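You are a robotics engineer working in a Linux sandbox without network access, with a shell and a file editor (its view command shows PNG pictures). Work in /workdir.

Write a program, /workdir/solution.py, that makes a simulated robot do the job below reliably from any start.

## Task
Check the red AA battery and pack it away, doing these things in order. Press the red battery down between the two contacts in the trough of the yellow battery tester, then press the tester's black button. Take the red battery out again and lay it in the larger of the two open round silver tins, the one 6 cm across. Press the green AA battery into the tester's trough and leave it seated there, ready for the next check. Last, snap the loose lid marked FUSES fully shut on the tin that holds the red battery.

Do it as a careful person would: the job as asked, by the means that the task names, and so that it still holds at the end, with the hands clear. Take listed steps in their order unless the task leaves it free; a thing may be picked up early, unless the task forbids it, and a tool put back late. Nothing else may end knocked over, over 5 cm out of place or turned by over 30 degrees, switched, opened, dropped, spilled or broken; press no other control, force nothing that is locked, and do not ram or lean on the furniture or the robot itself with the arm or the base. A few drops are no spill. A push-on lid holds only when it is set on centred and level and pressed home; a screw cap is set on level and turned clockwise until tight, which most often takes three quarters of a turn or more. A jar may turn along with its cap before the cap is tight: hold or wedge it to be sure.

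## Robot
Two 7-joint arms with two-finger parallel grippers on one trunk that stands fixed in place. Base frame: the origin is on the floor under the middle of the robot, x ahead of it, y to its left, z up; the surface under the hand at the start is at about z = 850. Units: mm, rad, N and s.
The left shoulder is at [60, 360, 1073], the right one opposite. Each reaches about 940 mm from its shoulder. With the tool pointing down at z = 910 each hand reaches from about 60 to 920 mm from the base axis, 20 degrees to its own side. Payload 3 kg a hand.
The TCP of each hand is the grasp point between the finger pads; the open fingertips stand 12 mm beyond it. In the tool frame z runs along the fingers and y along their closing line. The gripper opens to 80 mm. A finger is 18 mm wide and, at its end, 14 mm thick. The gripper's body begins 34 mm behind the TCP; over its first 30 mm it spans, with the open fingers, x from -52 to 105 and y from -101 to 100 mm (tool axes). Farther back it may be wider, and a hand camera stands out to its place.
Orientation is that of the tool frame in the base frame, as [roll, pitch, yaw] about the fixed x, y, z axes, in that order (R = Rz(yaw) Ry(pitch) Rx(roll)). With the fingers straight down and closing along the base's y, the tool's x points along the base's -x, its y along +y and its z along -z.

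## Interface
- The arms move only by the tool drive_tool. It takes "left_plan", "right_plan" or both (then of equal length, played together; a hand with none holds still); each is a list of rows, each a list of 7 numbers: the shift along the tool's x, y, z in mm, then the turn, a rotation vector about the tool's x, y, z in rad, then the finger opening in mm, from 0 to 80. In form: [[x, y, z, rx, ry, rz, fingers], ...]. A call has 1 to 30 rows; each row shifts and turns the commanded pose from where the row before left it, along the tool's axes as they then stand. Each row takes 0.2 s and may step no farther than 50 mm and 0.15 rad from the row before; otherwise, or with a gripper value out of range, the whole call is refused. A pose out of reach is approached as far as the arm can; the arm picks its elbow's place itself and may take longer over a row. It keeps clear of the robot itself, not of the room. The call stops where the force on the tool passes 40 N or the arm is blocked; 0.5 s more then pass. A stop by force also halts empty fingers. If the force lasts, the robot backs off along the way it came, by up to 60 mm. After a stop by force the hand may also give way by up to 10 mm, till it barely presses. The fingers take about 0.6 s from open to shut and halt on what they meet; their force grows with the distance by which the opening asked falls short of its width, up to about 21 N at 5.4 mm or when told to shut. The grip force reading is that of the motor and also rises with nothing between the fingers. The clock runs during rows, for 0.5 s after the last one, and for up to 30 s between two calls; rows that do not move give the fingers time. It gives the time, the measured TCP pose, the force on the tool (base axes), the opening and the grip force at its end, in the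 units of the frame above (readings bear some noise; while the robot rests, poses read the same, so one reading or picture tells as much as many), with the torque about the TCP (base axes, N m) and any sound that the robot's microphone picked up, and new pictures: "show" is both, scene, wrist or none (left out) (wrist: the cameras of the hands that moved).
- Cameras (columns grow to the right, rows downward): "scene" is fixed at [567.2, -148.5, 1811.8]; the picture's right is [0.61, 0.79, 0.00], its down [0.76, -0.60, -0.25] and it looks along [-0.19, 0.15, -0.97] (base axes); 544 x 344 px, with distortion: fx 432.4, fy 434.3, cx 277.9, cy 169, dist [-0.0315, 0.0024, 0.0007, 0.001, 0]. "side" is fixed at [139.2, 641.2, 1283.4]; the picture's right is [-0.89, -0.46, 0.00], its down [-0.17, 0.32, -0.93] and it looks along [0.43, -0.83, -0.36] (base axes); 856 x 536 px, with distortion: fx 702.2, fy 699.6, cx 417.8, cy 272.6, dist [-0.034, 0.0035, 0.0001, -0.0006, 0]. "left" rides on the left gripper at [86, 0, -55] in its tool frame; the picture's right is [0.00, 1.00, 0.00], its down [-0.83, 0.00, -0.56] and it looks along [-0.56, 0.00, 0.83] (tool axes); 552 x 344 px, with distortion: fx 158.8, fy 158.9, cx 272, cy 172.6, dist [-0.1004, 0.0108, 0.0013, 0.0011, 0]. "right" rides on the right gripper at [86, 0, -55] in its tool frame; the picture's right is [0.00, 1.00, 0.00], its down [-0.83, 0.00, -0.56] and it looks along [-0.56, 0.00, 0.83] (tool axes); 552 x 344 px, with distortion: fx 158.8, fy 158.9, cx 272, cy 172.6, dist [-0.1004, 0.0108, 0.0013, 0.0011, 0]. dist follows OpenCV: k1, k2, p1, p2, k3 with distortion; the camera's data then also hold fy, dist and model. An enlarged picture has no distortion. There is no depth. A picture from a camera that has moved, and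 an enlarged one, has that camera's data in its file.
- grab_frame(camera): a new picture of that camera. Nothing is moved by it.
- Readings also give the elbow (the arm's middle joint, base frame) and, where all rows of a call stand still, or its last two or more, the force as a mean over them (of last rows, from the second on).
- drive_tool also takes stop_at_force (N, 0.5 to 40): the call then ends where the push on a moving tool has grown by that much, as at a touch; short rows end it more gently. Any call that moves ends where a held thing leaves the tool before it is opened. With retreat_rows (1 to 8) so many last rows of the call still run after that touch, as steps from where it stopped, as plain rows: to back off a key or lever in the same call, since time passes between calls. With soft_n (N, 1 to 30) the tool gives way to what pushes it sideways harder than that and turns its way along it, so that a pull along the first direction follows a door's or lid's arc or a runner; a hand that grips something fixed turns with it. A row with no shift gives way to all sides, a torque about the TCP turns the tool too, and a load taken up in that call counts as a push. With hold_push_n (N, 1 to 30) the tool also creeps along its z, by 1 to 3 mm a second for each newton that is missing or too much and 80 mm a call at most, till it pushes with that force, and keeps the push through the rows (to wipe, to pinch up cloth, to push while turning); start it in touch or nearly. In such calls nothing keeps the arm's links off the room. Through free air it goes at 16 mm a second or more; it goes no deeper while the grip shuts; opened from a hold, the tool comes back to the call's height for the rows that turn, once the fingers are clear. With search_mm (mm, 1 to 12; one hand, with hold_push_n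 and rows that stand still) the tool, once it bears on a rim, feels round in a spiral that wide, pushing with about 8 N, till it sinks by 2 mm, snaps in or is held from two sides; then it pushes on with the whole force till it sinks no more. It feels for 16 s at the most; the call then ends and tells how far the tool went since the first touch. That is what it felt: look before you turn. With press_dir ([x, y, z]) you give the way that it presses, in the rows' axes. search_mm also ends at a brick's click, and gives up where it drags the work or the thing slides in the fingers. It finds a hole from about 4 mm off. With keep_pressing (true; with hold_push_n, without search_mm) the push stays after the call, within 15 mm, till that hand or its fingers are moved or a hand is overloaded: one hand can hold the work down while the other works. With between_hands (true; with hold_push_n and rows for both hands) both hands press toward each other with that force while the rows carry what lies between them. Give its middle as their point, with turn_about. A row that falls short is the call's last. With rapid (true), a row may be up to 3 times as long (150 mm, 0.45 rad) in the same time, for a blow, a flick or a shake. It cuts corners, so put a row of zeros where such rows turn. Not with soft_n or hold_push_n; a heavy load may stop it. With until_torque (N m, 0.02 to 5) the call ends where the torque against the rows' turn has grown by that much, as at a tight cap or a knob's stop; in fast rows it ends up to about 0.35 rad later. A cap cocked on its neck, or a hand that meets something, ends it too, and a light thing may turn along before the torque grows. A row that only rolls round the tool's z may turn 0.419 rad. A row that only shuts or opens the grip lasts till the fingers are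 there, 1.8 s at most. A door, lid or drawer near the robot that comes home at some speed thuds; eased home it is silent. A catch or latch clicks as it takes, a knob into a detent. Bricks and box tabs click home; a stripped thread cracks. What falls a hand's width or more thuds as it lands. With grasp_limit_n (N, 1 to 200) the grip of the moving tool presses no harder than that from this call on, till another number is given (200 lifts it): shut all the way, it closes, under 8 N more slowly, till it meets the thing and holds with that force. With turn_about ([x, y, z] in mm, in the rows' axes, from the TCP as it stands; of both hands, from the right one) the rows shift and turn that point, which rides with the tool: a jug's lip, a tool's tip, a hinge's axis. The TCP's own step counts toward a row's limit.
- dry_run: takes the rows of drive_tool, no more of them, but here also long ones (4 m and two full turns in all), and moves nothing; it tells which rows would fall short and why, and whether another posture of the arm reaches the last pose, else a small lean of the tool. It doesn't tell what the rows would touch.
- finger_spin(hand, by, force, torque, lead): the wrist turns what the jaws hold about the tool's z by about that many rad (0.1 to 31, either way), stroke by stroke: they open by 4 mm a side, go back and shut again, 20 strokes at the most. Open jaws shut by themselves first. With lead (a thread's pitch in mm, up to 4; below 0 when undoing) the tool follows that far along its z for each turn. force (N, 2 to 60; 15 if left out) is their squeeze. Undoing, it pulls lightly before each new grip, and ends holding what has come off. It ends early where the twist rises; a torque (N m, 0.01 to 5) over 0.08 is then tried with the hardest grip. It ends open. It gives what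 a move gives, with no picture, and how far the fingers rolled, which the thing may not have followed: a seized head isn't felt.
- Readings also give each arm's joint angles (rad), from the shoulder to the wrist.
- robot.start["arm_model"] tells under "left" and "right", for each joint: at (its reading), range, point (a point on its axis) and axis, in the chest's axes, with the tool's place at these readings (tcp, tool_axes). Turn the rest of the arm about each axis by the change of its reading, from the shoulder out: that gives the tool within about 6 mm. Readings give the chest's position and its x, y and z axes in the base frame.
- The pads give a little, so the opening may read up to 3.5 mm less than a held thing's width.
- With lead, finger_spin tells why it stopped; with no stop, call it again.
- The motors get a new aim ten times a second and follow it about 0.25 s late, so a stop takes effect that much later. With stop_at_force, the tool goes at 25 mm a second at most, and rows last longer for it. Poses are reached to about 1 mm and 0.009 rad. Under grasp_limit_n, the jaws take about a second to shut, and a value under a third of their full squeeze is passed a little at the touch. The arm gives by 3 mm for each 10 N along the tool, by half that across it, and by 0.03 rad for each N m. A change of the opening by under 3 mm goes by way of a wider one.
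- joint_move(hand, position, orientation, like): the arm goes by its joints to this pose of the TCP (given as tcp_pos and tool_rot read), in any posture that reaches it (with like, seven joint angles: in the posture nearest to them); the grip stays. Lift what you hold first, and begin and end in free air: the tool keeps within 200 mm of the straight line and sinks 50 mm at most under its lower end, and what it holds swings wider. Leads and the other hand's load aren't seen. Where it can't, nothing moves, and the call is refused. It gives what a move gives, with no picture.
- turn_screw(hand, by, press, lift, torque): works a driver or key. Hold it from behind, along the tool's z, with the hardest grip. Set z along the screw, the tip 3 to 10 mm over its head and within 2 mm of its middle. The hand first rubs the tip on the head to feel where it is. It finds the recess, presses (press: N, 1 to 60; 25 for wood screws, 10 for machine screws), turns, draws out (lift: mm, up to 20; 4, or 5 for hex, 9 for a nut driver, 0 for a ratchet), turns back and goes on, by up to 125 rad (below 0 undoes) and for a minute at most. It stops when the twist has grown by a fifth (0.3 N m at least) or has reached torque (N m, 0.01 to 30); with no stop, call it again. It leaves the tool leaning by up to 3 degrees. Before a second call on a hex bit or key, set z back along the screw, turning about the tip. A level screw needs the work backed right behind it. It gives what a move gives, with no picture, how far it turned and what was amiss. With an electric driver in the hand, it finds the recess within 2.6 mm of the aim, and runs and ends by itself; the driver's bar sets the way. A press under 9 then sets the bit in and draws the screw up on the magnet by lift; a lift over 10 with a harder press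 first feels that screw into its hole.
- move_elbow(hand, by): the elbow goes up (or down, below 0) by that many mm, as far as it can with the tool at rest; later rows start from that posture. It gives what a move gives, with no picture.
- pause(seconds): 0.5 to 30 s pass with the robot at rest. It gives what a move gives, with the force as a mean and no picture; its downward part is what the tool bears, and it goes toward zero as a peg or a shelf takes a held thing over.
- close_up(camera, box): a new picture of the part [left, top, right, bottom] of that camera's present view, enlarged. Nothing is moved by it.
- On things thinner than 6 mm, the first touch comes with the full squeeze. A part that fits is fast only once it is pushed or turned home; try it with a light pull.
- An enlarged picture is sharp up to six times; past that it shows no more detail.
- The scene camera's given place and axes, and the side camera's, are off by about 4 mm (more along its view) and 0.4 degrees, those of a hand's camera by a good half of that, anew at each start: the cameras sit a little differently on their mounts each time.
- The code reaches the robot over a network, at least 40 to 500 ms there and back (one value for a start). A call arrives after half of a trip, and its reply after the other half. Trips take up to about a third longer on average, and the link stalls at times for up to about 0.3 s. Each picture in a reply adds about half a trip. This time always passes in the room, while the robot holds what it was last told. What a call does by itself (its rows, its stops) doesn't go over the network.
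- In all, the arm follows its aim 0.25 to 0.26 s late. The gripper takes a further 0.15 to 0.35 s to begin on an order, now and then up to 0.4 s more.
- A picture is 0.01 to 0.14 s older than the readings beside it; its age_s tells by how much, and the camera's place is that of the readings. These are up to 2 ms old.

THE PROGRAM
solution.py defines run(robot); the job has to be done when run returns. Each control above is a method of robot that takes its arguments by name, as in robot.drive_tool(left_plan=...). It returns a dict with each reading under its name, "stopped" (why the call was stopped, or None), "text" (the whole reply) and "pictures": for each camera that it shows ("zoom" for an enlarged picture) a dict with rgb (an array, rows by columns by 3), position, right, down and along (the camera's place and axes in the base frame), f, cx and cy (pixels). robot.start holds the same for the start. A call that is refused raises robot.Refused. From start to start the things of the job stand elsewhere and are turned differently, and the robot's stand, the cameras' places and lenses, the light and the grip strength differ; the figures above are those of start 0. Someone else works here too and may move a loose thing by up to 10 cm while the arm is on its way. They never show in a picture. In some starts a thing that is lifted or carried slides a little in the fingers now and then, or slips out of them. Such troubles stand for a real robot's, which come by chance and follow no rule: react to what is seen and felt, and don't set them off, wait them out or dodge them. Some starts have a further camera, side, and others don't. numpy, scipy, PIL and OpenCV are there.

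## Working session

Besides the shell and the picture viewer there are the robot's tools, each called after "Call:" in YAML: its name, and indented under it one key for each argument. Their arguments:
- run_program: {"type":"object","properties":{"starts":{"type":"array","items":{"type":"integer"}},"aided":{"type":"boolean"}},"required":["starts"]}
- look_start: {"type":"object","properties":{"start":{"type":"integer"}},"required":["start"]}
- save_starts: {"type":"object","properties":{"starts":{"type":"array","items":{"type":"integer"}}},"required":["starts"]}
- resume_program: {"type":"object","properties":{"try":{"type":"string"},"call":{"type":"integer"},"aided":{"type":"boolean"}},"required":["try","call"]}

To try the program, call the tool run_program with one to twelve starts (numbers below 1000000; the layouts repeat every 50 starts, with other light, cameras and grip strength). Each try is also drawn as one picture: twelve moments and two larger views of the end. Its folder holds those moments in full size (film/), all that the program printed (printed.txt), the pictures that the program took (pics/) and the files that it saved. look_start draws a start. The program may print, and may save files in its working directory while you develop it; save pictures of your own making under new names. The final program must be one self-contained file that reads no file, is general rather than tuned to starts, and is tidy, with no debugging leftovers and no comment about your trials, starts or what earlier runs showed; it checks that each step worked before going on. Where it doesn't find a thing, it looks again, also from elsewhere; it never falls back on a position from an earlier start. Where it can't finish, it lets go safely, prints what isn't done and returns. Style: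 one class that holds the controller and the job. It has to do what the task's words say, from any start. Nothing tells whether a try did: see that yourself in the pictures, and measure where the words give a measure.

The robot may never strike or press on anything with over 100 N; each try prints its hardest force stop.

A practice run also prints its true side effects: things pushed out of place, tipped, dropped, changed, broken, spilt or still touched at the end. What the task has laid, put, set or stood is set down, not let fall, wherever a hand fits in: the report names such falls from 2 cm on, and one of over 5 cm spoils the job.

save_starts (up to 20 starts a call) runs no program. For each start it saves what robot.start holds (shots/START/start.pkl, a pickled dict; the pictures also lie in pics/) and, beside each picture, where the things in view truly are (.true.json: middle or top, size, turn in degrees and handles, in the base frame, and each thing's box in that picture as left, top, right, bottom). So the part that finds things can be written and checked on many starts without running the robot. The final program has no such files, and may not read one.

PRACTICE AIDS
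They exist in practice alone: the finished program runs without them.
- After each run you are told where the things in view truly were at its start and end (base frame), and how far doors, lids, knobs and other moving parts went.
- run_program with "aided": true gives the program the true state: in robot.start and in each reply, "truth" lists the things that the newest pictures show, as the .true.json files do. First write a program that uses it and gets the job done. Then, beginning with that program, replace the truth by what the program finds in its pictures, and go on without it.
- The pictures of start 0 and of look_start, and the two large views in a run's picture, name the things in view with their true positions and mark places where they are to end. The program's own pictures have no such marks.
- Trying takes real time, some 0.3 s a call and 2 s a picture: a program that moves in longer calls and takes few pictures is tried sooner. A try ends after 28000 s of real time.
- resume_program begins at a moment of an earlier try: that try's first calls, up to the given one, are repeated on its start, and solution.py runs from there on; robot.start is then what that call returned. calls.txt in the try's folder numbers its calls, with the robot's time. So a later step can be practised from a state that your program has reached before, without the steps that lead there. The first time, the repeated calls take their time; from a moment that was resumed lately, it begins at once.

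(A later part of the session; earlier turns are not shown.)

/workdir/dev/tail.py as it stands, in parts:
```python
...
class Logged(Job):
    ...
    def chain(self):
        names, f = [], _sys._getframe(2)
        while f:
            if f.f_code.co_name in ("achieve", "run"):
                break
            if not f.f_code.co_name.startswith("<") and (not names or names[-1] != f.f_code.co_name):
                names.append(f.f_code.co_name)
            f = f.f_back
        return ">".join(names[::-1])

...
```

```bash
cd /workdir; cut -c1-230 runs/016_start1/log.txt | head -170
```

```text
  2    sight wrapped>survey>scan tester afresh left [661.77  80.52 877.11   1.     0.     0.    -0.02] 1.0 dT [-3.22 -1.5  15.11]
  4    sight wrapped>survey>scan red afresh left NONE at [ 755.  -112.5  865. ] 0.48 
  5    sight wrapped>survey>scan red afresh left [617.58 227.21 859.08  -0.68   0.73   0.    -0.01] 0.9 dT [-3.42 -1.79  2.08] dyaw 0.2 tilt 0
  7    sight wrapped>survey>scan green afresh right [575.08 -14.95 857.58  -0.87  -0.49   0.01  -0.12] 0.92 dT [ 1.08 -0.95  0.58] dyaw 0.3 tilt 0
  9    sight wrapped>survey>scan tin afresh right NONE at [ 584.  -214.5  865. ] 1.0 
 10    sight wrapped>survey>scan tin afresh right NONE at [666.5  88.5 865. ] 0.39 
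 11    sight wrapped>survey>scan tin afresh right [ 584.54 -325.92  877.77    0.      0.      1.      0.01] 0.99 dT [-2.46 -0.92 15.77]
 13    sight wrapped>survey>scan lid afresh right [ 588.97 -211.68  862.84   -0.01    0.01    1.      0.  ] 1.0 dT [-1.03 -1.68  6.84]
 14 t7.3 r wrapped>survey>use>park>travel>move>drive rows4 [428.1, -400.6, 1088.8] F [0.2, -0.2, -0.2] w 80.3 
       err [-1.9 -0.6 -1.2] 0.001
 15 t12.2 l wrapped>test_red>seat>locate>choose_hand>calibrate>travel>move>drive rows21 [625.2, 98.6, 933.4] F [0.1, 0.5, 0.0] w 80.2 
       err [-0.29  1.23  1.29] 0.005
 16    sight wrapped>test_red>seat>locate>choose_hand>calibrate tester afresh  [667.85  81.68 875.76   1.     0.     0.     0.11] 1.0 dT [ 2.86 -0.39 13.76]
 17 t15.7 l wrapped>test_red>seat>locate>choose_hand>calibrate>travel>move>drive rows10 [632.1, 98.5, 945.3] F [-0.1, -0.4, -0.7] w 80.2 
 18    sight wrapped>test_red>seat>locate>choose_hand>calibrate tester   [665.46  83.75 876.01   1.     0.     0.     0.04] 1.0 dT [ 0.47  1.69 14.01]
 19 t18.1 l wrapped>test_red>seat>locate>choose_hand>calibrate>travel>move>drive rows8 [628.1, 99.7, 1046.0] F [-0.7, 0.6, -0.6] w 80.2 
 20    sight wrapped>test_red>seat>locate>choose_hand>calibrate tester   [662.63  82.62 876.13   1.     0.     0.    -0.  ] 1.0 dT [-2.35  0.52 14.13]
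 21 t20.6 l wrapped>test_red>seat>locate>choose_hand>calibrate>travel>move>drive rows8 [626.8, 99.1, 958.9] F [-0.2, 0.4, -0.2] w 80.2 
       err [ 0.45 -0.37  2.77] 0.005
 22    sight wrapped>test_red>seat>locate>choose_hand>calibrate tester   [662.67  80.83 875.68   1.     0.     0.     0.04] 1.0 dT [-2.3  -1.32 13.68]
 23 t22.7 l wrapped>test_red>seat>locate>choose_hand>calibrate>feel_table>travel>move>drive rows4 [639.5, 50.0, 909.3] F [0.3, -0.6, 0.3] w 0.1 
       err [ 1.58 -1.07  1.57] 0.004
 24 t25.6 l wrapped>test_red>seat>locate>choose_hand>calibrate>feel_table>touch>drive rows14 [638.8, 50.8, 886.2] F [1.6, -0.3, 0.1] w 0.1 STOP stopped in row 11 (left hand): the force on the tool changed by as much as was asked; 
 25 t26.8 l wrapped>test_red>seat>locate>choose_hand>calibrate>feel_table>shift>move>drive rows3 [639.3, 51.3, 906.2] F [-0.4, -0.7, -0.3] w 0.1 
       CAL left [-0.77  1.72  2.84 -0.82 -3.55 -4.38] table 850.2 [664.96  81.02 874.8    1.    -0.     0.     0.  ] dT [-0.05 -0.9  12.8 ]
 26 t28.8 l wrapped>test_red>seat>locate>travel>move>drive rows6 [662.8, 186.4, 951.2] F [-0.5, -0.1, -0.8] w 80.1 
       err [-1.8  -0.83  1.  ] 0.004
 27    sight wrapped>test_red>seat>locate red afresh  [620.59 227.7  857.51  -0.68   0.73  -0.    -0.16] 0.93 dT [-0.41 -1.3   0.51] dyaw -0.1 tilt 0
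 28 t30.8 l wrapped>test_red>seat>locate>travel>move>drive rows3 [677.0, 242.0, 951.0] F [0.0, 0.1, -0.7] w 80.1 
 29    sight wrapped>test_red>seat>locate red   [620.73 228.24 858.73  -0.68   0.73   0.02   0.04] 0.95 dT [-0.27 -0.76  1.73] dyaw -0.1 tilt 0
       stereo red [620.84 227.69 857.34  -0.68   0.73  -0.03  -0.08] 0.95 dT [-0.16 -1.31  0.34] dyaw -0.3 tilt 0
 30 t33.1 l wrapped>test_red>seat>take_battery>travel>move>drive rows7 [621.3, 228.6, 909.4] F [0.0, 0.9, 0.6] w 24.7 
 31    sight wrapped>test_red>seat>take_battery>refresh red   [620.09 228.99 858.98  -0.68   0.73   0.01   0.03] 0.93 dT [-0.91 -0.01  1.98] dyaw -0.1 tilt 0
 32 t37.8 l wrapped>test_red>seat>take_battery>touch>drive rows19 [621.1, 229.0, 864.9] F [0.1, 0.2, 0.5] w 24.7 
 33 t39.0 l wrapped>test_red>seat>take_battery>grasp>fingers>drive rows1 [621.1, 229.1, 864.8] F [0.0, -0.6, -0.3] w 13.1 
       hold [-0.86 -0.    7.46] [1.   0.   0.03]
 34 t42.2 l wrapped>test_red>seat>approach>travel>move>drive rows13 [608.3, 69.9, 912.4] F [0.0, -0.2, -0.1] w 13.1 
 35    sight wrapped>test_red>seat>approach>refresh tester   [665.69  80.73 874.8    1.    -0.     0.     0.1 ] 1.0 dT [ 0.67 -1.19 12.8 ]
 36 t43.5 l wrapped>test_red>seat>lower_battery>move>drive rows2 [608.7, 69.4, 892.9] F [0.2, 1.0, -0.6] w 13.1 
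 37    sight wrapped>test_red>seat>lower_battery>check_hold red   [610.95  68.41 885.24  -0.     1.    -0.01   0.17] 0.93 dT [-0.05 -0.59  0.24] dyaw 0.1 tilt 16
       hold [-0.97  0.    7.98] [1. 0. 0.]
 38 t44.7 l wrapped>test_red>seat>lower_battery>move>drive rows2 [609.4, 69.5, 891.9] F [0.4, -0.3, -0.2] w 13.1 
 39 t46.9 l wrapped>test_red>seat>lower_battery>touch>drive rows11 [609.2, 69.9, 881.4] F [-0.1, -0.4, -0.3] w 13.1 STOP stopped in row 8 (left hand): the force on the tool changed by as much as was asked; the c
 40 t47.9 l wrapped>test_red>seat>lower_battery>shift>move>drive rows2 [609.2, 70.0, 881.4] F [0.7, 0.0, 0.4] w 13.1 
 41 t49.1 l wrapped>test_red>seat>lower_battery>release>fingers>drive rows1 [609.1, 70.0, 881.3] F [-0.2, -0.3, 0.2] w 19.1 
 42 t50.6 l wrapped>test_red>seat>lower_battery>release>shift>move>drive rows4 [600.4, 69.9, 908.8] F [0.9, -0.7, -0.4] w 19.1 
       err [-0.4  -0.11 -1.77] 0.006
 43 t52.2 l wrapped>test_red>seat>over_tester>approach>travel>move>drive rows5 [611.6, 68.0, 914.7] F [-0.1, -0.6, 0.0] w 0.1 
 44    sight wrapped>test_red>seat>over_tester>approach>refresh tester   [665.67  80.64 874.8    1.    -0.     0.     0.1 ] 1.0 dT [-0.36 -1.23 12.8 ]
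 45    sight wrapped>test_red>seat>over_tester red   [613.38  72.14 872.91   0.     1.     0.04  -0.05] 0.97 dT [-0.62  2.14  3.91] dyaw -0.1 tilt 13
 46 t53.9 l wrapped>test_red>seat>shift>move>drive rows3 [611.6, 68.9, 899.6] F [-0.5, -0.4, 0.2] w 0.1 
 47 t56.3 l wrapped>test_red>seat>touch>drive rows9 [611.5, 69.1, 888.1] F [-1.2, 0.7, 4.8] w 0.1 
 48 t57.5 l wrapped>test_red>seat>shift>move>drive rows3 [612.4, 70.3, 906.3] F [0.0, -0.2, 0.4] w 0.1 
       err [1.01 1.43 0.58] 0.005
 49 t59.1 l wrapped>test_red>over_tester>approach>travel>move>drive rows5 [664.2, 38.2, 924.2] F [0.7, -0.5, -0.3] w 0.1 
 50    sight wrapped>test_red>over_tester>approach>refresh tester   [665.75  80.93 874.8    1.    -0.     0.     0.04] 1.0 dT [-0.29 -0.88 12.8 ]
 51    sight wrapped>test_red>over_tester red   [615.02  70.57 872.1    0.03   1.     0.05  -0.43] 0.98 dT [1.02 0.57 3.1 ] dyaw -1.7 tilt 13
 52 t61.0 l wrapped>test_red>shift>move>drive rows4 [666.4, 37.4, 893.4] F [0.2, 0.3, -0.4] w 0.1 
 53 t64.2 l wrapped>test_red>push>drive rows13 [666.7, 36.9, 886.8] F [0.0, 1.8, 7.5] w 0.1  heard: click, click
 54 t65.6 l wrapped>test_red>shift>move>drive rows4 [665.4, 37.6, 908.6] F [-0.7, 0.2, -0.3] w 0.1 
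       err [-1.3  0.7 -3.2] 0.006
 55 t69.0 l wrapped>pack_red>locate>choose_hand>use>park>travel>move>drive rows13 [428.6, 401.1, 1087.6] F [0.1, -0.1, 0.2] w 0.1 
       err [-1.4  1.1 -2.6] 0.004
 56 t74.0 r wrapped>pack_red>locate>choose_hand>calibrate>travel>move>drive rows22 [633.6, 57.6, 929.3] F [-0.6, -0.3, 0.4] w 80.3 
 57    sight wrapped>pack_red>locate>choose_hand>calibrate tester afresh  [664.41  80.91 874.8    1.    -0.01   0.     0.33] 1.0 dT [-1.73 -0.47 12.8 ]
 58 t77.3 r wrapped>pack_red>locate>choose_hand>calibrate>travel>move>drive rows10 [631.7, 58.3, 945.4] F [-0.2, 0.4, -0.4] w 80.3 
 59    sight wrapped>pack_red>locate>choose_hand>calibrate tester   [665.4   81.98 874.8    1.    -0.01   0.     0.21] 1.0 dT [-0.72  0.54 12.8 ]
 60 t79.7 r wrapped>pack_red>locate>choose_hand>calibrate>travel>move>drive rows8 [632.6, 59.0, 1046.2] F [0.3, -0.1, 0.5] w 80.3 
       err [-0.46  0.56  1.4 ] 0.005
 61    sight wrapped>pack_red>locate>choose_hand>calibrate tester   [665.59  81.21 874.8    1.    -0.01   0.     0.11] 1.0 dT [-0.53 -0.26 12.8 ]
 62 t82.1 r wrapped>pack_red>locate>choose_hand>calibrate>travel>move>drive rows8 [632.4, 57.9, 955.9] F [-0.5, -0.5, 0.2] w 80.3 
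 63    sight wrapped>pack_red>locate>choose_hand>calibrate tester   [667.05  80.88 874.8    1.    -0.01   0.     0.23] 1.0 dT [ 0.93 -0.59 12.8 ]
       CAL right [ 0.2  -1.49  1.2   2.77  2.02  1.46] table 850.2 [665.42  80.48 874.8    1.    -0.01   0.     0.  ] dT [-0.69 -0.99 12.8 ]
 64 t84.2 r wrapped>pack_red>locate>travel>move>drive rows6 [676.4, 81.1, 948.4] F [-0.3, 0.6, 0.0] w 80.3 
       err [ 0.76 -1.06 -1.8 ] 0.005
 65    sight wrapped>pack_red>locate red afresh  [613.69  70.83 869.49   0.01   1.    -0.03  -0.  ] 0.93 dT [-0.31 -1.17  0.49] dyaw -0.8 tilt 12
 66 t86.0 r wrapped>pack_red>locate>travel>move>drive rows3 [640.6, 126.9, 950.9] F [-0.6, -0.3, 0.0] w 80.3 
 67    sight wrapped>pack_red>locate red   [613.38  71.07 869.81   0.02   1.    -0.04   0.18] 0.95 dT [-0.62 -0.93  0.81] dyaw -1.3 tilt 12
       stereo red [613.69  71.11 868.89   0.01   1.    -0.02   0.12] 0.93 dT [-0.31 -0.89 -0.11] dyaw -0.9 tilt 12
 68    sight wrapped>pack_red>is_seated>refresh tester   [665.4   80.63 874.8    1.    -0.01   0.     0.01] 1.0 dT [-0.71 -0.86 12.8 ]
 69 t89.3 r wrapped>pack_red>take_battery>travel>move>drive rows11 [598.3, 71.8, 919.6] F [-0.1, -0.6, 0.3] w 22.9 
 70    sight wrapped>pack_red>take_battery>refresh red   [613.12  69.6  870.31   0.01   1.    -0.02   0.07] 0.93 dT [-0.88 -2.4   1.31] dyaw -0.7 tilt 12
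 71 t93.5 r wrapped>pack_red>take_battery>touch>drive rows19 [610.1, 72.2, 881.6] F [0.0, -0.7, 0.6] w 22.9 STOP stopped in row 17 (right hand): the force on the tool changed by as much as was asked; the
 72 t94.8 r wrapped>pack_red>take_battery>grasp>fingers>drive rows1 [610.2, 72.3, 881.6] F [-0.1, -1.1, -0.2] w 12.9 
       hold [ 1.19  0.   13.18] [-1.    0.    0.02]
 73 t96.2 r wrapped>pack_red>take_battery>grip_deeper>to_shelf>set_down>travel>move>drive rows4 [637.7, 68.2, 903.2] F [0.0, 0.2, -0.2] w 12.9 
       err [-0.6  -1.88  0.97] 0.005
 74 t98.4 r wrapped>pack_red>take_battery>grip_deeper>to_shelf>set_down>touch>drive rows9 [640.4, 69.5, 894.3] F [-0.9, -0.5, 0.6] w 12.9 STOP stopped in row 8 (right hand): the force on the tool changed by as much as was asked; t
 75 t99.7 r wrapped>pack_red>take_battery>grip_deeper>fingers>drive rows1 [639.1, 69.3, 894.5] F [-0.5, 0.1, -0.8] w 18.1 
 76 t101.1 r wrapped>pack_red>take_battery>grip_deeper>touch>drive rows4 [637.8, 68.9, 888.2] F [-0.5, 0.8, 0.6] w 18.1 
 77 t102.3 r wrapped>pack_red>take_battery>grip_deeper>grasp>fingers>drive rows1 [637.9, 68.9, 888.0] F [-0.3, -0.3, -0.1] w 13.3 
       err [-1.45 -0.38 -0.59] 0.005
       hold [ 0.58 -0.    6.55] [-1.    0.01  0.02]
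 78    sight wrapped>pack_red>take_battery>grip_deeper>check_hold red   [637.27  63.24 883.63  -0.     1.    -0.03   0.16] 0.83 dT [-0.73 -5.76  2.63] dyaw 1.2 tilt 11
       hold [5.64 0.   4.4 ] [-1.    0.01  0.02]
!!!! RuntimeError('red: the grip on it is poor')
 79 t103.8 r let_go>put_back>to_shelf>set_down>travel>move>drive rows3 [637.0, 74.3, 893.1] F [-0.7, 0.6, 0.1] w 13.3 
 80 t105.7 r let_go>put_back>to_shelf>set_down>touch>drive rows9 [637.4, 75.5, 887.6] F [-0.5, 0.5, -0.2] w 13.3 STOP stopped in row 7 (right hand): the force on the tool changed by as much as was asked; the 
 81 t106.9 r let_go>put_back>release>fingers>drive rows1 [638.5, 75.6, 887.5] F [0.3, 0.2, 0.4] w 19.3 
 82 t108.3 r let_go>put_back>release>shift>move>drive rows4 [638.1, 74.9, 918.3] F [-0.5, 0.4, -0.6] w 19.3 
 83 t109.1 r let_go>drive rows1 [637.8, 74.6, 924.9] F [0.2, -0.1, 0.0] w 19.3 
 84 t110.0 r let_go>drive rows1 [637.6, 76.1, 925.7] F [-1.4, -0.8, -0.2] w 19.3 
 85 t112.2 r wrapped>pack_red>locate>travel>move>drive rows8 [696.5, 79.9, 949.7] F [-0.4, 0.2, 0.5] w 79.9 
       err [-1.69 -0.33 -0.5 ] 0.004
 86    sight wrapped>pack_red>locate red afresh  [637.77  74.29 882.     0.01   1.    -0.04  -0.37] 0.93 dT [-0.23 -1.71  1.  ] dyaw 0.2 tilt 13
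 87 t114.0 r wrapped>pack_red>locate>travel>move>drive rows3 [665.7, 124.4, 949.6] F [0.4, -0.3, 0.1] w 79.9 
 88    sight wrapped>pack_red>locate red   [637.77  74.87 881.4    0.02   1.    -0.04  -0.21] 0.95 dT [-0.23 -1.13  0.4 ] dyaw -0.3 tilt 13
       stereo red [637.95  74.93 880.77   0.02   1.    -0.02  -0.23] 0.93 dT [-0.05 -1.07 -0.23] dyaw 0.1 tilt 13
 89    sight wrapped>pack_red>is_seated>refresh tester   [666.34  80.83 874.8    1.    -0.01   0.    -0.21] 0.98 dT [-0.75 -0.77 12.8 ]
 90 t116.8 r wrapped>pack_red>take_battery>travel>move>drive rows8 [636.8, 76.3, 932.6] F [0.8, 0.6, 0.1] w 25.3 
       err [-1.15  1.37 -0.17] 0.006
 91    sight wrapped>pack_red>take_battery>refresh red   [637.88  73.99 881.92   0.01   1.    -0.01  -0.04] 0.9 dT [-0.12 -2.01  0.92] dyaw 0.2 tilt 13
 92 t121.5 r wrapped>pack_red>take_battery>touch>drive rows19 [637.0, 74.8, 886.9] F [0.2, 0.1, -0.5] w 25.3 
 93 t122.5 r wrapped>pack_red>take_battery>grasp>fingers>drive rows1 [637.0, 74.7, 886.9] F [0.7, 0.2, 0.1] w 13.3 
       hold [-0.27 -0.    6.13] [-1.   -0.    0.02]
 94 t127.5 r wrapped>pack_red>approach>travel>move>drive rows22 [582.0, -327.3, 911.8] F [-0.2, 0.4, 0.2] w 13.3 
       err [-2.54 -1.11  1.22] 0.005
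 95    sight wrapped>pack_red>approach>refresh tin   [ 586.19 -330.55  877.77    0.      0.      1.     -1.33] 0.81 dT [-0.81 -5.55 15.77]
 96 t128.8 r wrapped>pack_red>lower_battery>move>drive rows2 [584.9, -331.7, 896.0] F [0.4, 0.5, -0.5] w 13.3 
       err [-1.28 -0.88  2.72] 0.005
 97    sight wrapped>pack_red>lower_battery>check_hold red   [ 584.02 -334.91  891.21    0.03    1.     -0.02   -0.63] 0.8 dT [-0.98 -4.91  2.21] dyaw -0.7 tilt 13
       hold [3.2  0.   4.81] [-1.   -0.01  0.02]
 98 t130.0 r wrapped>pack_red>lower_battery>move>drive rows2 [585.8, -327.4, 891.3] F [-0.4, -0.3, 0.0] w 13.3 
 99 t132.9 r wrapped>pack_red>lower_battery>touch>drive rows14 [586.6, -325.7, 866.9] F [-0.1, 0.3, 1.4] w 13.3 STOP stopped in row 12 (right hand): the force on the tool changed by as much as was asked; the
100 t134.0 r wrapped>pack_red>lower_battery>shift>move>drive rows2 [586.6, -325.7, 866.9] F [-0.2, -0.1, -0.4] w 13.3 
101 t135.7 r wrapped>pack_red>lower_battery>release>fingers>drive rows1 [586.2, -325.8, 867.0] F [0.0, -0.7, 0.1] w 18.5 
102 t137.1 r wrapped>pack_red>lower_battery>release>shift>move>drive rows4 [585.8, -327.6, 896.5] F [-0.4, 0.4, 0.5] w 18.5 
       err [-0.79 -1.99 -0.82] 0.005
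103 t140.3 r wrapped>pack_red>locate>travel>move>drive rows13 [642.6, -354.4, 950.5] F [0.4, -0.1, -1.1] w 79.8 
104    sight wrapped>pack_red>locate red afresh  [ 584.85 -314.24  859.56   -0.02   -1.      0.01   -0.08] 0.93 dT [-0.15 10.76 -1.44] dyaw 179.6 tilt 13
105 t142.2 r wrapped>pack_red>locate>travel>move>drive rows3 [640.3, -297.5, 951.3] F [-0.6, 0.4, -0.2] w 79.8 
106    sight wrapped>pack_red>locate red   [ 584.48 -314.2   861.64   -0.02   -1.     -0.02   -0.01] 0.95 dT [-0.52 10.8   0.64] dyaw -179.9 tilt 13
       stereo red [ 584.74 -314.53  860.28   -0.03   -1.      0.03   -0.04] 0.93 dT [-0.26 10.47 -0.72] dyaw 179.5 tilt 13
107    sight wrapped>pack_red>in_tin tin afresh  [ 586.07 -325.8   874.2     0.      0.      1.      0.13] 1.0 dT [ 0.07 -0.8  12.2 ]
108 t144.9 r wrapped>seat>locate>travel>move>drive rows8 [633.1, -6.1, 951.1] F [0.0, 0.2, -0.7] w 79.8 
       err [-3.25  1.5   0.9 ] 0.003
109    sight wrapped>seat>locate green afresh  [573.82 -14.38 855.77  -0.87  -0.49   0.01  -0.16] 0.93 dT [-0.18 -0.38 -1.23] dyaw 0.2 tilt 0
110 t146.7 r wrapped>seat>locate>travel>move>drive rows3 [605.9, 39.8, 952.9] F [0.1, -0.3, -1.3] w 79.8 
       err [0.71 0.88 2.7 ] 0.004
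111    sight wrapped>seat>locate green   [573.59 -14.72 856.24  -0.87  -0.49  -0.01  -0.06] 0.93 dT [-0.41 -0.72 -0.76] dyaw 0.1 tilt 0
       stereo green [573.59 -14.66 856.51  -0.87  -0.49   0.    -0.13] 0.9 dT [-0.41 -0.66 -0.49] dyaw 0.1 tilt 0
112 t149.0 r wrapped>seat>take_battery>travel>move>drive rows4 [571.7, -12.3, 908.5] F [0.5, -0.4, -0.1] w 24.9 
       err [-1.89  2.36 -0.01] 0.003
113    sight wrapped>seat>take_battery>refresh green   [573.05 -15.01 857.71  -0.88  -0.48   0.01  -0.09] 0.93 dT [-0.95 -1.01  0.71] dyaw -0.3 tilt 0
114 t154.0 r wrapped>seat>take_battery>touch>drive rows19 [576.3, -16.2, 862.4] F [-0.2, -0.5, 0.2] w 24.9 STOP stopped in row 19 (right hand): the force on the tool changed by as much as was asked; the
115 t155.0 r wrapped>seat>take_battery>grasp>fingers>drive rows1 [576.2, -16.2, 862.5] F [-0.6, 0.3, 0.1] w 13.1 
       hold [1.54 0.   5.99] [ 1. -0. -0.]
116 t158.6 r wrapped>seat>approach>travel>move>drive rows15 [609.2, 71.2, 910.3] F [0.2, -0.6, 0.3] w 13.5 
117    sight wrapped>seat>approach>refresh tester   [665.99  80.53 874.8    1.    -0.01   0.     0.01] 0.96 dT [-1.13 -0.93 12.8 ]
118 t159.8 r wrapped>seat>lower_battery>move>drive rows2 [608.4, 70.3, 892.3] F [-0.7, 0.3, -1.9] w 13.5 
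       err [-1.5  -0.32  0.1 ] 0.005
119    sight wrapped>seat>lower_battery>check_hold green   [609.21  65.01 887.78  -0.02  -1.     0.02  -0.08] 0.73 dT [-0.79 -3.99  1.78] dyaw -1.0 tilt 16
       hold [5.3  0.   4.57] [ 1.    0.   -0.03]
120 t161.1 r wrapped>seat>lower_battery>move>drive rows2 [609.6, 73.6, 889.3] F [-0.2, 0.7, 0.4] w 13.5 
121 t162.9 r wrapped>seat>lower_battery>touch>drive rows11 [611.1, 74.9, 881.5] F [-0.1, -0.2, 0.5] w 13.5 STOP stopped in row 6 (right hand): the force on the tool changed by as much as was asked; the 
!!!! RuntimeError("green: it didn't go in")
122 t166.1 r let_go>put_back>set_down>travel>move>drive rows13 [577.2, -12.5, 908.5] F [-1.4, -0.2, -0.7] w 13.5 
123 t170.6 r let_go>put_back>set_down>touch>drive rows22 [577.5, -12.0, 864.1] F [0.6, 0.6, -0.5] w 13.5 STOP stopped in row 19 (right hand): the force on the tool changed by as much as was asked; the
124 t171.8 r let_go>put_back>release>fingers>drive rows1 [577.4, -12.0, 864.0] F [-0.7, 0.1, 0.8] w 19.2 
125 t173.2 r let_go>put_back>release>shift>move>drive rows4 [577.5, -13.5, 894.7] F [-0.6, -0.8, 0.7] w 19.2 
       err [ 0.1  -1.44  0.63] 0.005
126 t174.4 r let_go>drive rows3 [576.9, -13.6, 926.5] F [-0.6, -0.4, 0.6] w 19.2 
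       err [-0.53 -1.11  1.3 ] 0.007
127 t175.3 r let_go>drive rows1 [576.8, -13.4, 926.3] F [0.2, 0.8, -0.2] w 19.2 
128 t176.5 r wrapped>seat>locate>travel>move>drive rows3 [631.6, -7.1, 950.6] F [-0.1, 0.2, 0.2] w 80.1 
       err [-2.5  -0.05  0.4 ] 0.005
129    sight wrapped>seat>locate green afresh  [577.36 -13.93 855.11  -0.88  -0.48   0.01  -0.18] 0.92 dT [ 0.36  0.07 -1.89] dyaw -0.1 tilt 13
130 t178.3 r wrapped>seat>locate>travel>move>drive rows3 [601.0, 39.9, 951.8] F [-0.7, 0.0, -0.5] w 80.1 
       err [-1.82  0.5   1.6 ] 0.005
131    sight wrapped>seat>locate green   [577.47 -14.52 856.37  -0.88  -0.48  -0.01  -0.04] 0.97 dT [ 0.47 -0.52 -0.63] dyaw -0.2 tilt 13
```

View /workdir/runs/016_start1/film.png

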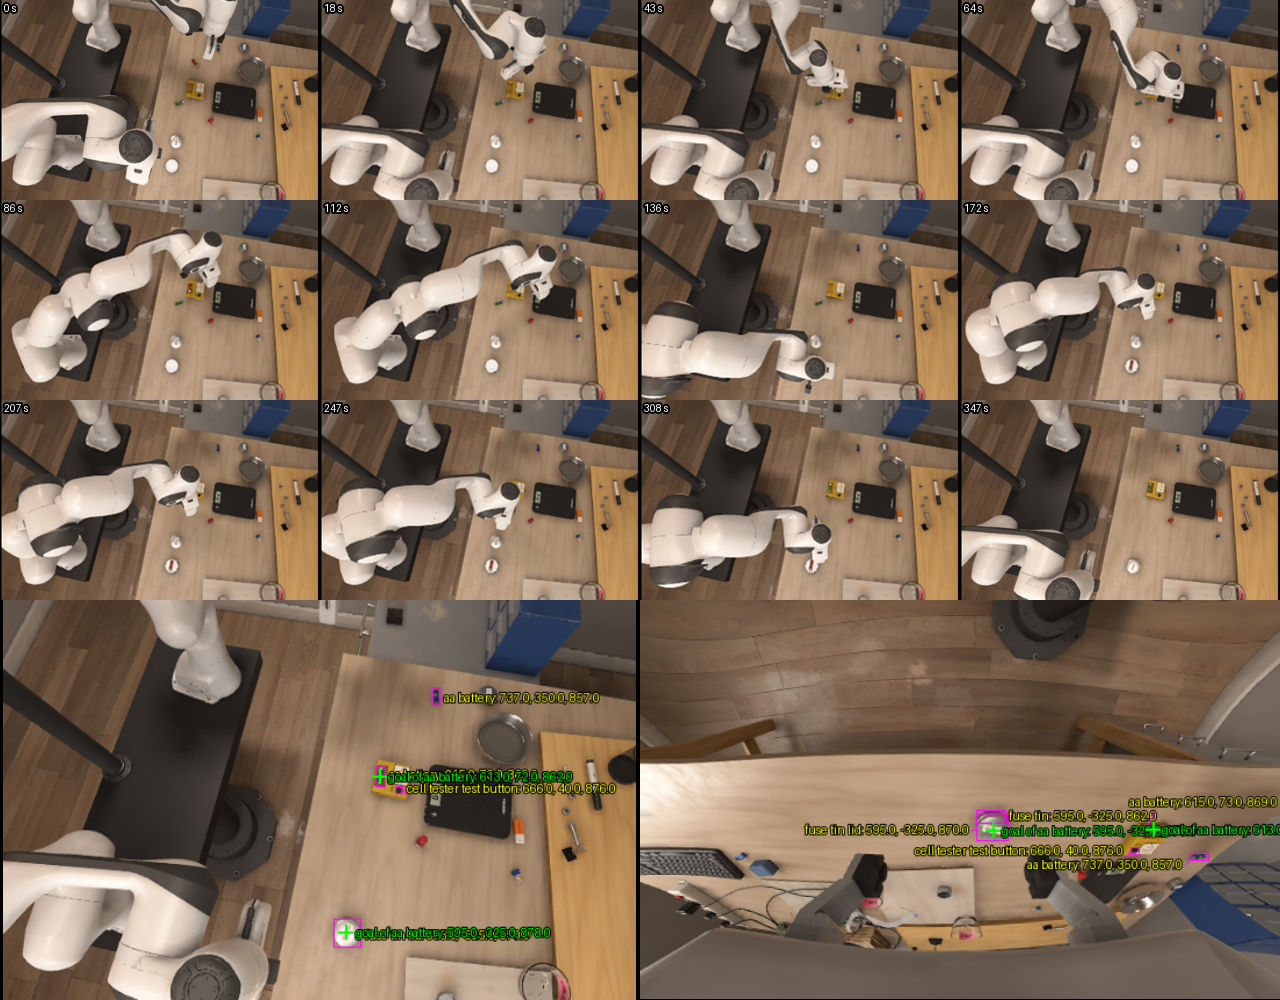

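```bash
cd /workdir; sed -i 's/if f.f_code.co_name in ("achieve", "run"):/if f.f_code.co_name in ("achieve", "run", "wrapped"):/' dev/tail.py; sed 's/wrapped>//; s/STOP stopped in row \([0-9]*\) (.* hand): the force on the tool changed.*/TOUCH \1/' runs/016_start1/log.txt | cut -c1-200 | sed -n '171,400p' | grep -v "^ *err" | grep -v "locate>travel"; ls runs/016_start1/pics | head -50 | tr '\n' ' '
```

```text
       stereo green [577.08 -14.54 857.01  -0.88  -0.48   0.03  -0.18] 0.9 dT [ 0.08 -0.54  0.01] dyaw -0.2 tilt 13
132 t180.0 r seat>take_battery>travel>move>drive rows4 [579.0, -14.9, 909.1] F [0.0, 0.2, -0.8] w 25.1 
133    sight seat>take_battery>refresh green   [575.83 -15.12 858.53  -0.88  -0.48   0.03  -0.14] 0.92 dT [-1.17 -1.12  1.53] dyaw -0.4 tilt 13
134 t184.6 r seat>take_battery>touch>drive rows19 [578.7, -14.0, 862.9] F [-0.1, 0.5, -0.1] w 25.1 
135 t185.8 r seat>take_battery>grasp>fingers>drive rows1 [578.7, -14.0, 862.8] F [0.8, 0.2, -0.5] w 13.3 
       hold [1.67 0.   5.79] [ 1.   -0.01 -0.03]
136 t189.5 r seat>approach>travel>move>drive rows15 [610.4, 71.1, 909.5] F [0.1, 1.1, 0.3] w 13.3 
137    sight seat>approach>refresh tester   [666.11  81.73 874.8    1.    -0.02   0.     0.01] 0.94 dT [-1.16 -0.02 12.8 ]
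138 t190.7 r seat>lower_battery>move>drive rows2 [610.7, 71.2, 890.2] F [-0.6, -0.4, -0.1] w 13.3 
139    sight seat>lower_battery>check_hold green   [610.6   64.89 886.81  -0.04  -1.     0.04  -0.01] 0.75 dT [-1.4  -5.11  1.81] dyaw -1.0 tilt 5
       hold [6.32 0.   3.26] [ 1.   -0.   -0.04]
140 t191.9 r seat>lower_battery>move>drive rows2 [611.2, 77.1, 887.3] F [-0.3, 0.8, -0.2] w 13.3 
141 t193.1 r seat>lower_battery>touch>drive rows11 [611.3, 77.1, 885.6] F [-0.2, 0.4, 0.9] w 13.3 TOUCH 3
!!!! RuntimeError("green: it didn't go in")
142 t196.3 r let_go>put_back>set_down>travel>move>drive rows13 [581.9, -11.5, 907.3] F [1.0, -0.1, 0.1] w 13.0 
143 t201.0 r let_go>put_back>set_down>touch>drive rows22 [582.2, -10.8, 862.1] F [0.2, 0.3, -0.8] w 13.0 TOUCH 20
144 t202.6 r let_go>put_back>release>fingers>drive rows1 [582.2, -10.8, 862.1] F [0.5, -0.4, 0.6] w 18.9 
145 t204.0 r let_go>put_back>release>shift>move>drive rows4 [581.9, -11.0, 892.0] F [0.1, 0.0, 0.4] w 18.9 
146 t206.0 r let_go>drive rows3 [582.0, -9.1, 926.5] F [1.1, -0.9, 0.0] w 20.0 
147 t206.9 r let_go>drive rows1 [582.1, -9.1, 926.5] F [0.2, -0.6, 0.1] w 20.0 
149    sight seat>locate green afresh  [579.69  -9.18 855.33  -0.88  -0.48   0.01  -0.14] 0.93 dT [-0.31 -0.18 -1.67] dyaw 0.5 tilt 13
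151    sight seat>locate green   [579.65  -9.54 856.68  -0.88  -0.47   0.    -0.1 ] 0.92 dT [-0.35 -0.54 -0.32] dyaw 0.2 tilt 13
       stereo green [579.64  -9.55 856.45  -0.88  -0.47   0.01  -0.13] 0.92 dT [-0.36 -0.55 -0.55] dyaw 0.3 tilt 13
152 t212.1 r seat>take_battery>travel>move>drive rows4 [580.5, -9.7, 908.6] F [0.1, 0.1, 0.4] w 25.0 
153    sight seat>take_battery>refresh green   [578.63 -10.09 857.82  -0.88  -0.47   0.02  -0.11] 0.9 dT [-1.37 -1.09  0.82] dyaw 0.2 tilt 13
154 t216.7 r seat>take_battery>touch>drive rows19 [580.3, -9.9, 864.0] F [-0.1, 0.6, -0.2] w 25.0 
155 t217.9 r seat>take_battery>grasp>fingers>drive rows1 [580.3, -10.0, 863.8] F [-0.2, 0.0, 0.4] w 13.2 
       hold [0.38 0.   7.35] [ 1.    0.   -0.01]
156 t220.2 r seat>approach>travel>move>drive rows15 [590.5, 21.0, 911.0] F [0.2, 0.2, -0.3] w 0.1 STOP stopped in row 9 (right hand): the held thing left the tool; the commanded pose is now the
!!!! RuntimeError('green: slipped out of the fingers')
157 t221.5 r let_go>drive rows1 [590.3, 21.8, 924.9] F [0.4, -0.2, -1.1] w 20.1 
158 t222.3 r let_go>drive rows1 [590.3, 21.8, 924.9] F [-0.3, -0.2, -0.2] w 20.1 
160    sight seat>locate>choose_hand>place>scan green afresh right [582.41 -64.82 856.94  -1.    -0.02   0.03  -0.16] 0.97 dT [-0.59 -0.82 -0.06] dyaw -1.0 tilt 127
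162    sight seat>locate green afresh  [582.99 -64.81 856.21  -1.    -0.02  -0.01  -0.17] 0.93 dT [-0.01 -0.81 -0.79] dyaw -0.8 tilt 127
164    sight seat>locate green   [582.69 -64.82 857.06  -1.    -0.02   0.01  -0.13] 0.92 dT [-0.31 -0.82  0.06] dyaw -0.7 tilt 127
       stereo green [582.95 -64.87 856.43  -1.    -0.02  -0.    -0.13] 0.92 dT [-0.05 -0.87 -0.57] dyaw -0.7 tilt 127
165 t229.1 r seat>take_battery>travel>move>drive rows6 [585.0, -65.0, 908.3] F [-0.9, 0.1, 0.3] w 25.3 
166    sight seat>take_battery>refresh green   [581.41 -65.91 858.36  -1.    -0.02   0.02  -1.06] 0.85 dT [-1.59 -1.91  1.36] dyaw -1.0 tilt 127
167 t233.8 r seat>take_battery>touch>drive rows19 [583.1, -64.6, 862.7] F [0.3, -0.2, -0.5] w 25.3 
168 t235.0 r seat>take_battery>grasp>fingers>drive rows1 [583.2, -64.7, 862.5] F [0.4, -0.1, 0.6] w 13.2 
       hold [ 0.26 -0.    6.07] [1. 0. 0.]
169 t239.2 r seat>approach>travel>move>drive rows18 [608.4, 71.2, 910.5] F [0.3, -0.1, -0.6] w 13.2 
170    sight seat>approach>refresh tester   [666.27  81.77 874.8    1.    -0.03   0.     0.01] 0.96 dT [-1.03 -0.8  12.8 ]
171 t240.4 r seat>lower_battery>move>drive rows2 [609.6, 72.6, 891.2] F [-0.7, 0.0, -0.2] w 13.2 
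172    sight seat>lower_battery>check_hold green   [609.64  66.77 888.64  -0.04  -1.     0.03  -0.27] 0.85 dT [-1.36 -5.23  2.64] dyaw -1.6 tilt 110
       hold [5.83 0.   2.51] [ 1.    0.01 -0.04]
173 t241.8 r seat>lower_battery>move>drive rows2 [609.9, 77.4, 888.2] F [0.9, -0.2, 0.5] w 13.2 
174 t242.9 r seat>lower_battery>touch>drive rows11 [610.2, 77.3, 886.3] F [0.0, 0.3, 1.0] w 13.2 TOUCH 3
!!!! RuntimeError("green: it didn't go in")
175 t246.6 r let_go>put_back>set_down>travel>move>drive rows15 [591.6, -64.5, 905.9] F [0.6, -0.4, 0.2] w 13.2 
176 t251.0 r let_go>put_back>set_down>touch>drive rows22 [590.6, -66.1, 862.5] F [0.6, -0.2, 0.2] w 13.2 TOUCH 19
177 t252.2 r let_go>put_back>release>fingers>drive rows1 [590.6, -66.1, 862.5] F [0.6, 0.2, 0.1] w 19.3 
178 t253.6 r let_go>put_back>release>shift>move>drive rows4 [589.9, -65.8, 892.1] F [-0.1, 0.2, 0.5] w 19.3 
179 t254.9 r let_go>drive rows3 [591.4, -66.4, 923.7] F [-0.2, 0.1, 0.4] w 19.3 
180 t255.7 r let_go>drive rows1 [591.1, -65.9, 923.9] F [-0.5, -0.6, -0.4] w 19.3 
182    sight seat>locate green afresh  [590.51 -68.37 855.73  -1.    -0.02   0.02  -0.2 ] 0.83 dT [ 0.51 -0.37 -1.27] dyaw 0.3 tilt 141
184    sight seat>locate green   [590.42 -68.35 856.96  -1.    -0.02   0.01  -0.05] 1.0 dT [ 0.42 -0.35 -0.04] dyaw -0.1 tilt 141
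       stereo green [590.64 -68.46 856.18  -1.    -0.01  -0.    -0.11] 0.83 dT [ 0.64 -0.46 -0.82] dyaw -0.2 tilt 141
185 t261.3 r seat>take_battery>travel>move>drive rows6 [591.2, -68.6, 908.4] F [-0.1, -0.6, -0.3] w 25.2 
186    sight seat>take_battery>refresh green   [589.06 -69.09 858.11  -1.    -0.02   0.02  -1.1 ] 0.95 dT [-0.94 -1.09  1.11] dyaw -0.1 tilt 141
187 t266.0 r seat>take_battery>touch>drive rows19 [589.7, -68.7, 864.4] F [-0.3, -0.2, 0.6] w 25.2 
188 t267.2 r seat>take_battery>grasp>fingers>drive rows1 [589.7, -68.8, 864.4] F [-0.2, 0.5, -0.2] w 12.8 
       hold [-0.97  0.    8.22] [1. 0. 0.]
189 t271.6 r seat>approach>travel>move>drive rows18 [611.4, 69.3, 910.8] F [-0.8, 0.3, -0.3] w 12.8 
190    sight seat>approach>refresh tester   [666.42  81.53 874.8    1.    -0.03   0.    -0.  ] 0.93 dT [-0.88 -1.05 12.8 ]
191 t272.8 r seat>lower_battery>move>drive rows2 [610.2, 69.9, 893.4] F [0.8, -0.8, -0.9] w 12.8 
192    sight seat>lower_battery>check_hold green   [611.07  67.26 887.7   -0.02  -1.     0.02   0.01] 0.82 dT [-0.93 -2.74  1.7 ] dyaw -0.4 tilt 122
       hold [2.63 0.   5.72] [ 1.   -0.01 -0.02]
193 t274.1 r seat>lower_battery>move>drive rows2 [609.8, 73.6, 889.7] F [-1.1, 0.5, -0.3] w 12.8 
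194 t276.2 r seat>lower_battery>touch>drive rows11 [610.2, 73.5, 881.2] F [-0.5, 0.0, 0.3] w 12.8 TOUCH 8
195 t277.3 r seat>lower_battery>shift>move>drive rows2 [609.2, 73.3, 882.1] F [-0.3, -0.3, 0.2] w 12.8 
196 t278.8 r seat>lower_battery>release>fingers>drive rows1 [609.2, 73.4, 882.2] F [0.6, -0.4, 0.0] w 18.3 
197 t280.2 r seat>lower_battery>release>shift>move>drive rows4 [602.1, 72.9, 910.8] F [0.2, 0.3, -0.3] w 18.3 
198 t281.9 r seat>over_tester>approach>travel>move>drive rows5 [612.5, 71.4, 913.7] F [0.8, -0.3, -0.9] w 0.0 
199    sight seat>over_tester>approach>refresh tester   [666.33  81.67 874.8    1.    -0.03   0.    -0.03] 1.0 dT [-0.95 -0.97 12.8 ]
200    sight seat>over_tester green   [613.62  65.8  875.39  -0.02  -1.     0.09  -0.65] 0.97 dT [-1.38 -7.2   6.39] dyaw -0.1 tilt 141
!!!! RuntimeError('green: it is not in the trough')
201 t283.6 r let_go>drive rows1 [612.6, 71.5, 924.3] F [-0.8, 0.6, -0.3] w 20.0 
202 t284.4 r let_go>drive rows1 [612.6, 71.5, 925.3] F [-0.9, 0.1, 0.0] w 20.0 
204    sight seat>locate green afresh  [614.55  73.02 868.23  -0.02  -1.     0.04  -0.14] 0.98 dT [-0.45  0.02 -0.77] dyaw -0.4 tilt 141
206    sight seat>locate green   [614.04  72.73 868.56  -0.02  -1.     0.01  -0.24] 0.97 dT [-0.96 -0.27 -0.44] dyaw -0.4 tilt 141
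       stereo green [614.3   72.71 868.65  -0.03  -1.     0.05  -0.15] 0.87 dT [-0.7  -0.29 -0.35] dyaw -0.6 tilt 141
207    sight seat>is_seated>refresh tester   [666.49  81.83 874.8    1.    -0.03   0.    -0.01] 1.0 dT [-0.8  -0.77 12.8 ]
208 t291.4 r seat>over_tester>approach>travel>move>drive rows9 [612.9, 70.1, 915.2] F [0.1, 0.4, 0.0] w 0.0 
209    sight seat>over_tester>approach>refresh tester   [666.82  81.82 874.8    1.    -0.03   0.    -0.01] 1.0 dT [-0.47 -0.81 12.8 ]
210    sight seat>over_tester green   [614.1   70.88 870.61  -0.01  -1.     0.03  -0.3 ] 0.98 dT [-0.9  -2.12  1.61] dyaw 0.2 tilt 141
211 t293.0 r seat>shift>move>drive rows3 [613.2, 71.3, 899.1] F [-0.1, 0.0, 0.5] w 0.0 
212 t295.8 r seat>touch>drive rows9 [612.5, 71.2, 888.4] F [-0.5, -0.7, 0.6] w 0.0 TOUCH 9
213 t297.0 r seat>shift>move>drive rows3 [611.5, 71.0, 907.8] F [0.7, 0.2, -0.1] w 0.0 
215    sight shut_tin>locate lid afresh  [ 589.38 -210.98  860.12   -0.     -0.03    1.     -0.  ] 0.9 dT [-0.62 -0.98  4.12]
217    sight shut_tin>locate lid   [ 589.12 -210.56  861.09    0.      0.01    1.     -0.  ] 1.0 dT [-0.88 -0.56  5.09]
       stereo lid [ 589.34 -210.7   860.06   -0.01    0.      1.      0.13] 0.9 dT [-0.66 -0.7   4.06]
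218 t302.9 r shut_tin>take_lid>travel>move>drive rows4 [587.4, -211.6, 911.4] F [-0.5, -0.1, 0.2] w 79.7 
219    sight shut_tin>take_lid>refresh lid   [ 589.58 -210.37  860.18   -0.01    0.      1.      0.13] 1.0 dT [-0.42 -0.37  4.18]
220 t307.9 r shut_tin>take_lid>touch>drive rows21 [588.5, -210.0, 864.2] F [1.1, 0.4, -0.1] w 79.7 
221 t309.7 r shut_tin>take_lid>grasp>fingers>drive rows1 [588.5, -210.0, 864.2] F [-0.6, 0.8, 0.1] w 62.0 
       hold [-0.63 -0.    4.14] [ 0.01  0.   -1.  ]
222 t312.3 r shut_tin>hook_lid>approach>travel>move>drive rows10 [624.9, -322.4, 911.4] F [0.1, 0.2, -0.4] w 62.0 
223    sight shut_tin>hook_lid>approach>refresh tin   [ 585.22 -325.82  874.2     0.      0.      1.     -0.21] 0.94 dT [-0.78 -0.82 12.2 ]
224    sight shut_tin>hook_lid>check_hold lid   [ 625.4  -322.46  907.51   -0.      0.      1.     -0.  ] 0.92 dT [-0.6  -0.46  4.51]
       hold [-0.5  -0.    3.89] [ 0.  0. -1.]
225 t314.2 r shut_tin>hook_lid>move>drive rows4 [576.0, -327.1, 906.5] F [0.1, 0.4, 1.0] w 62.0 
226    sight shut_tin>hook_lid>check_hold lid   [ 577.12 -327.56  902.76   -0.17   -0.01    0.99   -0.  ] 0.92 dT [-1.88 -0.56  4.76]
       hold [-0.42 -0.    3.87] [ 0.    0.01 -1.  ]
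227 t319.0 r shut_tin>hook_lid>drive rows20 [592.4, -325.4, 884.3] F [0.2, -0.2, -0.2] w 62.0 
228 t320.8 r shut_tin>hook_lid>touch>drive rows7 [593.8, -325.7, 879.2] F [0.3, 0.6, 0.7] w 62.0 TOUCH 6
229 t322.0 r shut_tin>hook_lid>release>fingers>drive rows1 [593.3, -325.4, 879.3] F [0.0, -0.2, 0.4] w 73.3 
230 t323.4 r shut_tin>hook_lid>release>shift>move>drive rows4 [592.2, -325.6, 909.4] F [-0.7, 0.2, -0.8] w 73.3 
232    sight shut_tin>locate lid afresh  [ 593.74 -326.5   875.58   -0.      0.01    1.     -0.  ] 0.9 dT [-0.26 -0.5   4.58]
234    sight shut_tin>locate lid   [ 593.32 -325.79  876.55    0.02    0.01    1.     -0.  ] 0.98 dT [-0.68  0.21  5.55]
       stereo lid [ 593.82 -326.13  874.65   -0.      0.02    1.      0.29] 0.9 dT [-0.18 -0.13  3.65]
235 t327.9 r shut_tin>travel>move>drive rows4 [590.7, -325.3, 895.9] F [-1.1, 0.0, 0.2] w 0.1 
236 t329.8 r shut_tin>touch>drive rows9 [593.8, -324.8, 888.9] F [-0.8, 0.8, 0.5] w 0.1 TOUCH 6
237 t333.4 r shut_tin>push>drive rows15 [595.7, -324.7, 886.7] F [-1.7, 0.3, 21.4] w 0.1  heard: snap
238 t334.8 r shut_tin>shift>move>drive rows4 [593.8, -324.2, 905.5] F [-0.3, 0.2, -0.6] w 0.1 
239 t335.8 r shut_tin>shift>move>drive rows2 [597.5, -324.9, 917.1] F [0.1, 0.6, 0.1] w 0.1 
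242    sight confirm_green>locate green afresh  [614.41  72.5  868.1   -0.02  -1.     0.03  -0.11] 0.98 dT [-0.59 -0.5  -0.9 ] dyaw 0.1 tilt 141
244    sight confirm_green>locate green   [614.2   72.37 868.57  -0.02  -1.     0.03  -0.33] 0.93 dT [-0.8  -0.63 -0.43] dyaw -0.2 tilt 141
       stereo green [614.34  72.34 868.46  -0.02  -1.     0.04  -0.2 ] 0.95 dT [-0.66 -0.66 -0.54] dyaw -0.1 tilt 141
245    sight confirm_green>is_seated>refresh tester   [666.7   82.04 874.8    1.    -0.02   0.     0.02] 1.0 dT [-0.58 -0.61 12.8 ]
246 t345.8 r withdraw>park>travel>move>drive rows14 [433.8, -403.0, 1089.9] F [0.4, -0.2, -0.6] w 80.0 
247 t346.8 r withdraw>park>travel>move>drive rows2 [429.7, -399.2, 1090.6] F [0.6, 0.1, 0.1] w 80.0 
000_left.json 000_left.png 000_right.json 000_right.png 000_scene.json 000_scene.png 000_side.json 000_side.png 001_left.json 001_left.png 002_zoom.json 002_zoom.png 003_left.json 003_left.png 004_zoom.json 004_zoom.png 005_zoom.json 005_zoom.png 006_right.json 006_right.png 007_zoom.json 007_zoom.png 008_right.json 008_right.png 009_zoom.json 009_zoom.png 010_zoom.json 010_zoom.png 011_zoom.json 011_zoom.png 013_right.json 013_right.png 014_zoom.json 014_zoom.png 018_zoom.json 018_zoom.png 020_zoom.json 020_zoom.png 023_zoom.json 023_zoom.png 025_zoom.json 025_zoom.png 031_zoom.json 031_zoom.png 034_zoom.json 034_zoom.png 036_zoom.json 036_zoom.png 041_zoom.json 041_zoom.png 
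```

```bash
cd /workdir; ls runs/016_start1/pics/*.png | xargs -n1 basename | tr '\n' ' '; grep -n "close_up\|grab" runs/016_start1/calls.txt | cut -d: -f2 | cut -d' ' -f1 | tr '\n' ' '; cat runs/016_start1/pics/041_zoom.json
```

```text
000_left.png 000_right.png 000_scene.png 000_side.png 001_left.png 002_zoom.png 003_left.png 004_zoom.png 005_zoom.png 006_right.png 007_zoom.png 008_right.png 009_zoom.png 010_zoom.png 011_zoom.png 013_right.png 014_zoom.png 018_zoom.png 020_zoom.png 023_zoom.png 025_zoom.png 031_zoom.png 034_zoom.png 036_zoom.png 041_zoom.png 044_zoom.png 052_zoom.png 053_zoom.png 059_zoom.png 060_zoom.png 068_zoom.png 070_zoom.png 073_zoom.png 075_zoom.png 077_zoom.png 080_zoom.png 081_zoom.png 083_zoom.png 093_zoom.png 103_zoom.png 105_zoom.png 106_zoom.png 108_zoom.png 113_zoom.png 116_zoom.png 124_zoom.png 126_zoom.png 127_zoom.png 130_zoom.png 132_zoom.png 134_zoom.png 139_zoom.png 141_zoom.png 153_zoom.png 155_zoom.png 157_zoom.png 162_zoom.png 164_zoom.png 176_zoom.png 178_zoom.png 180_zoom.png 187_right.png 188_zoom.png 190_zoom.png 192_zoom.png 194_zoom.png 199_zoom.png 201_zoom.png 212_zoom.png 214_zoom.png 217_zoom.png 221_zoom.png 223_zoom.png 231_zoom.png 232_zoom.png 236_zoom.png 238_zoom.png 239_zoom.png 242_zoom.png 243_zoom.png 248_zoom.png 250_zoom.png 252_zoom.png 257_zoom.png 258_zoom.png 260_zoom.png 267_zoom.png 269_zoom.png 277_zoom.png 279_zoom.png 281_zoom.png 1 2 3 4 5 6 7 8 9 10 11 12 13 16 18 20 22 27 29 31 35 37 44 45 50 51 57 59 61 63 65 67 68 70 78 86 88 89 91 95 97 104 106 107 109 111 113 117 119 129 131 133 137 139 149 151 153 159 160 162 164 166 170 172 182 184 186 190 192 199 200 204 206 207 209 210 215 217 219 223 224 226 232 234 242 244 245 {"position": [592.7, 155.1, 965.7], "right": [0.9601, 0.0028, 0.2794], "down":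 [-0.1559, -0.8245, 0.544], "along": [0.2318, -0.5659, -0.7912], "f": 440.5, "cx": 132.2, "cy": 207.8, "age_s": 0.03}
```

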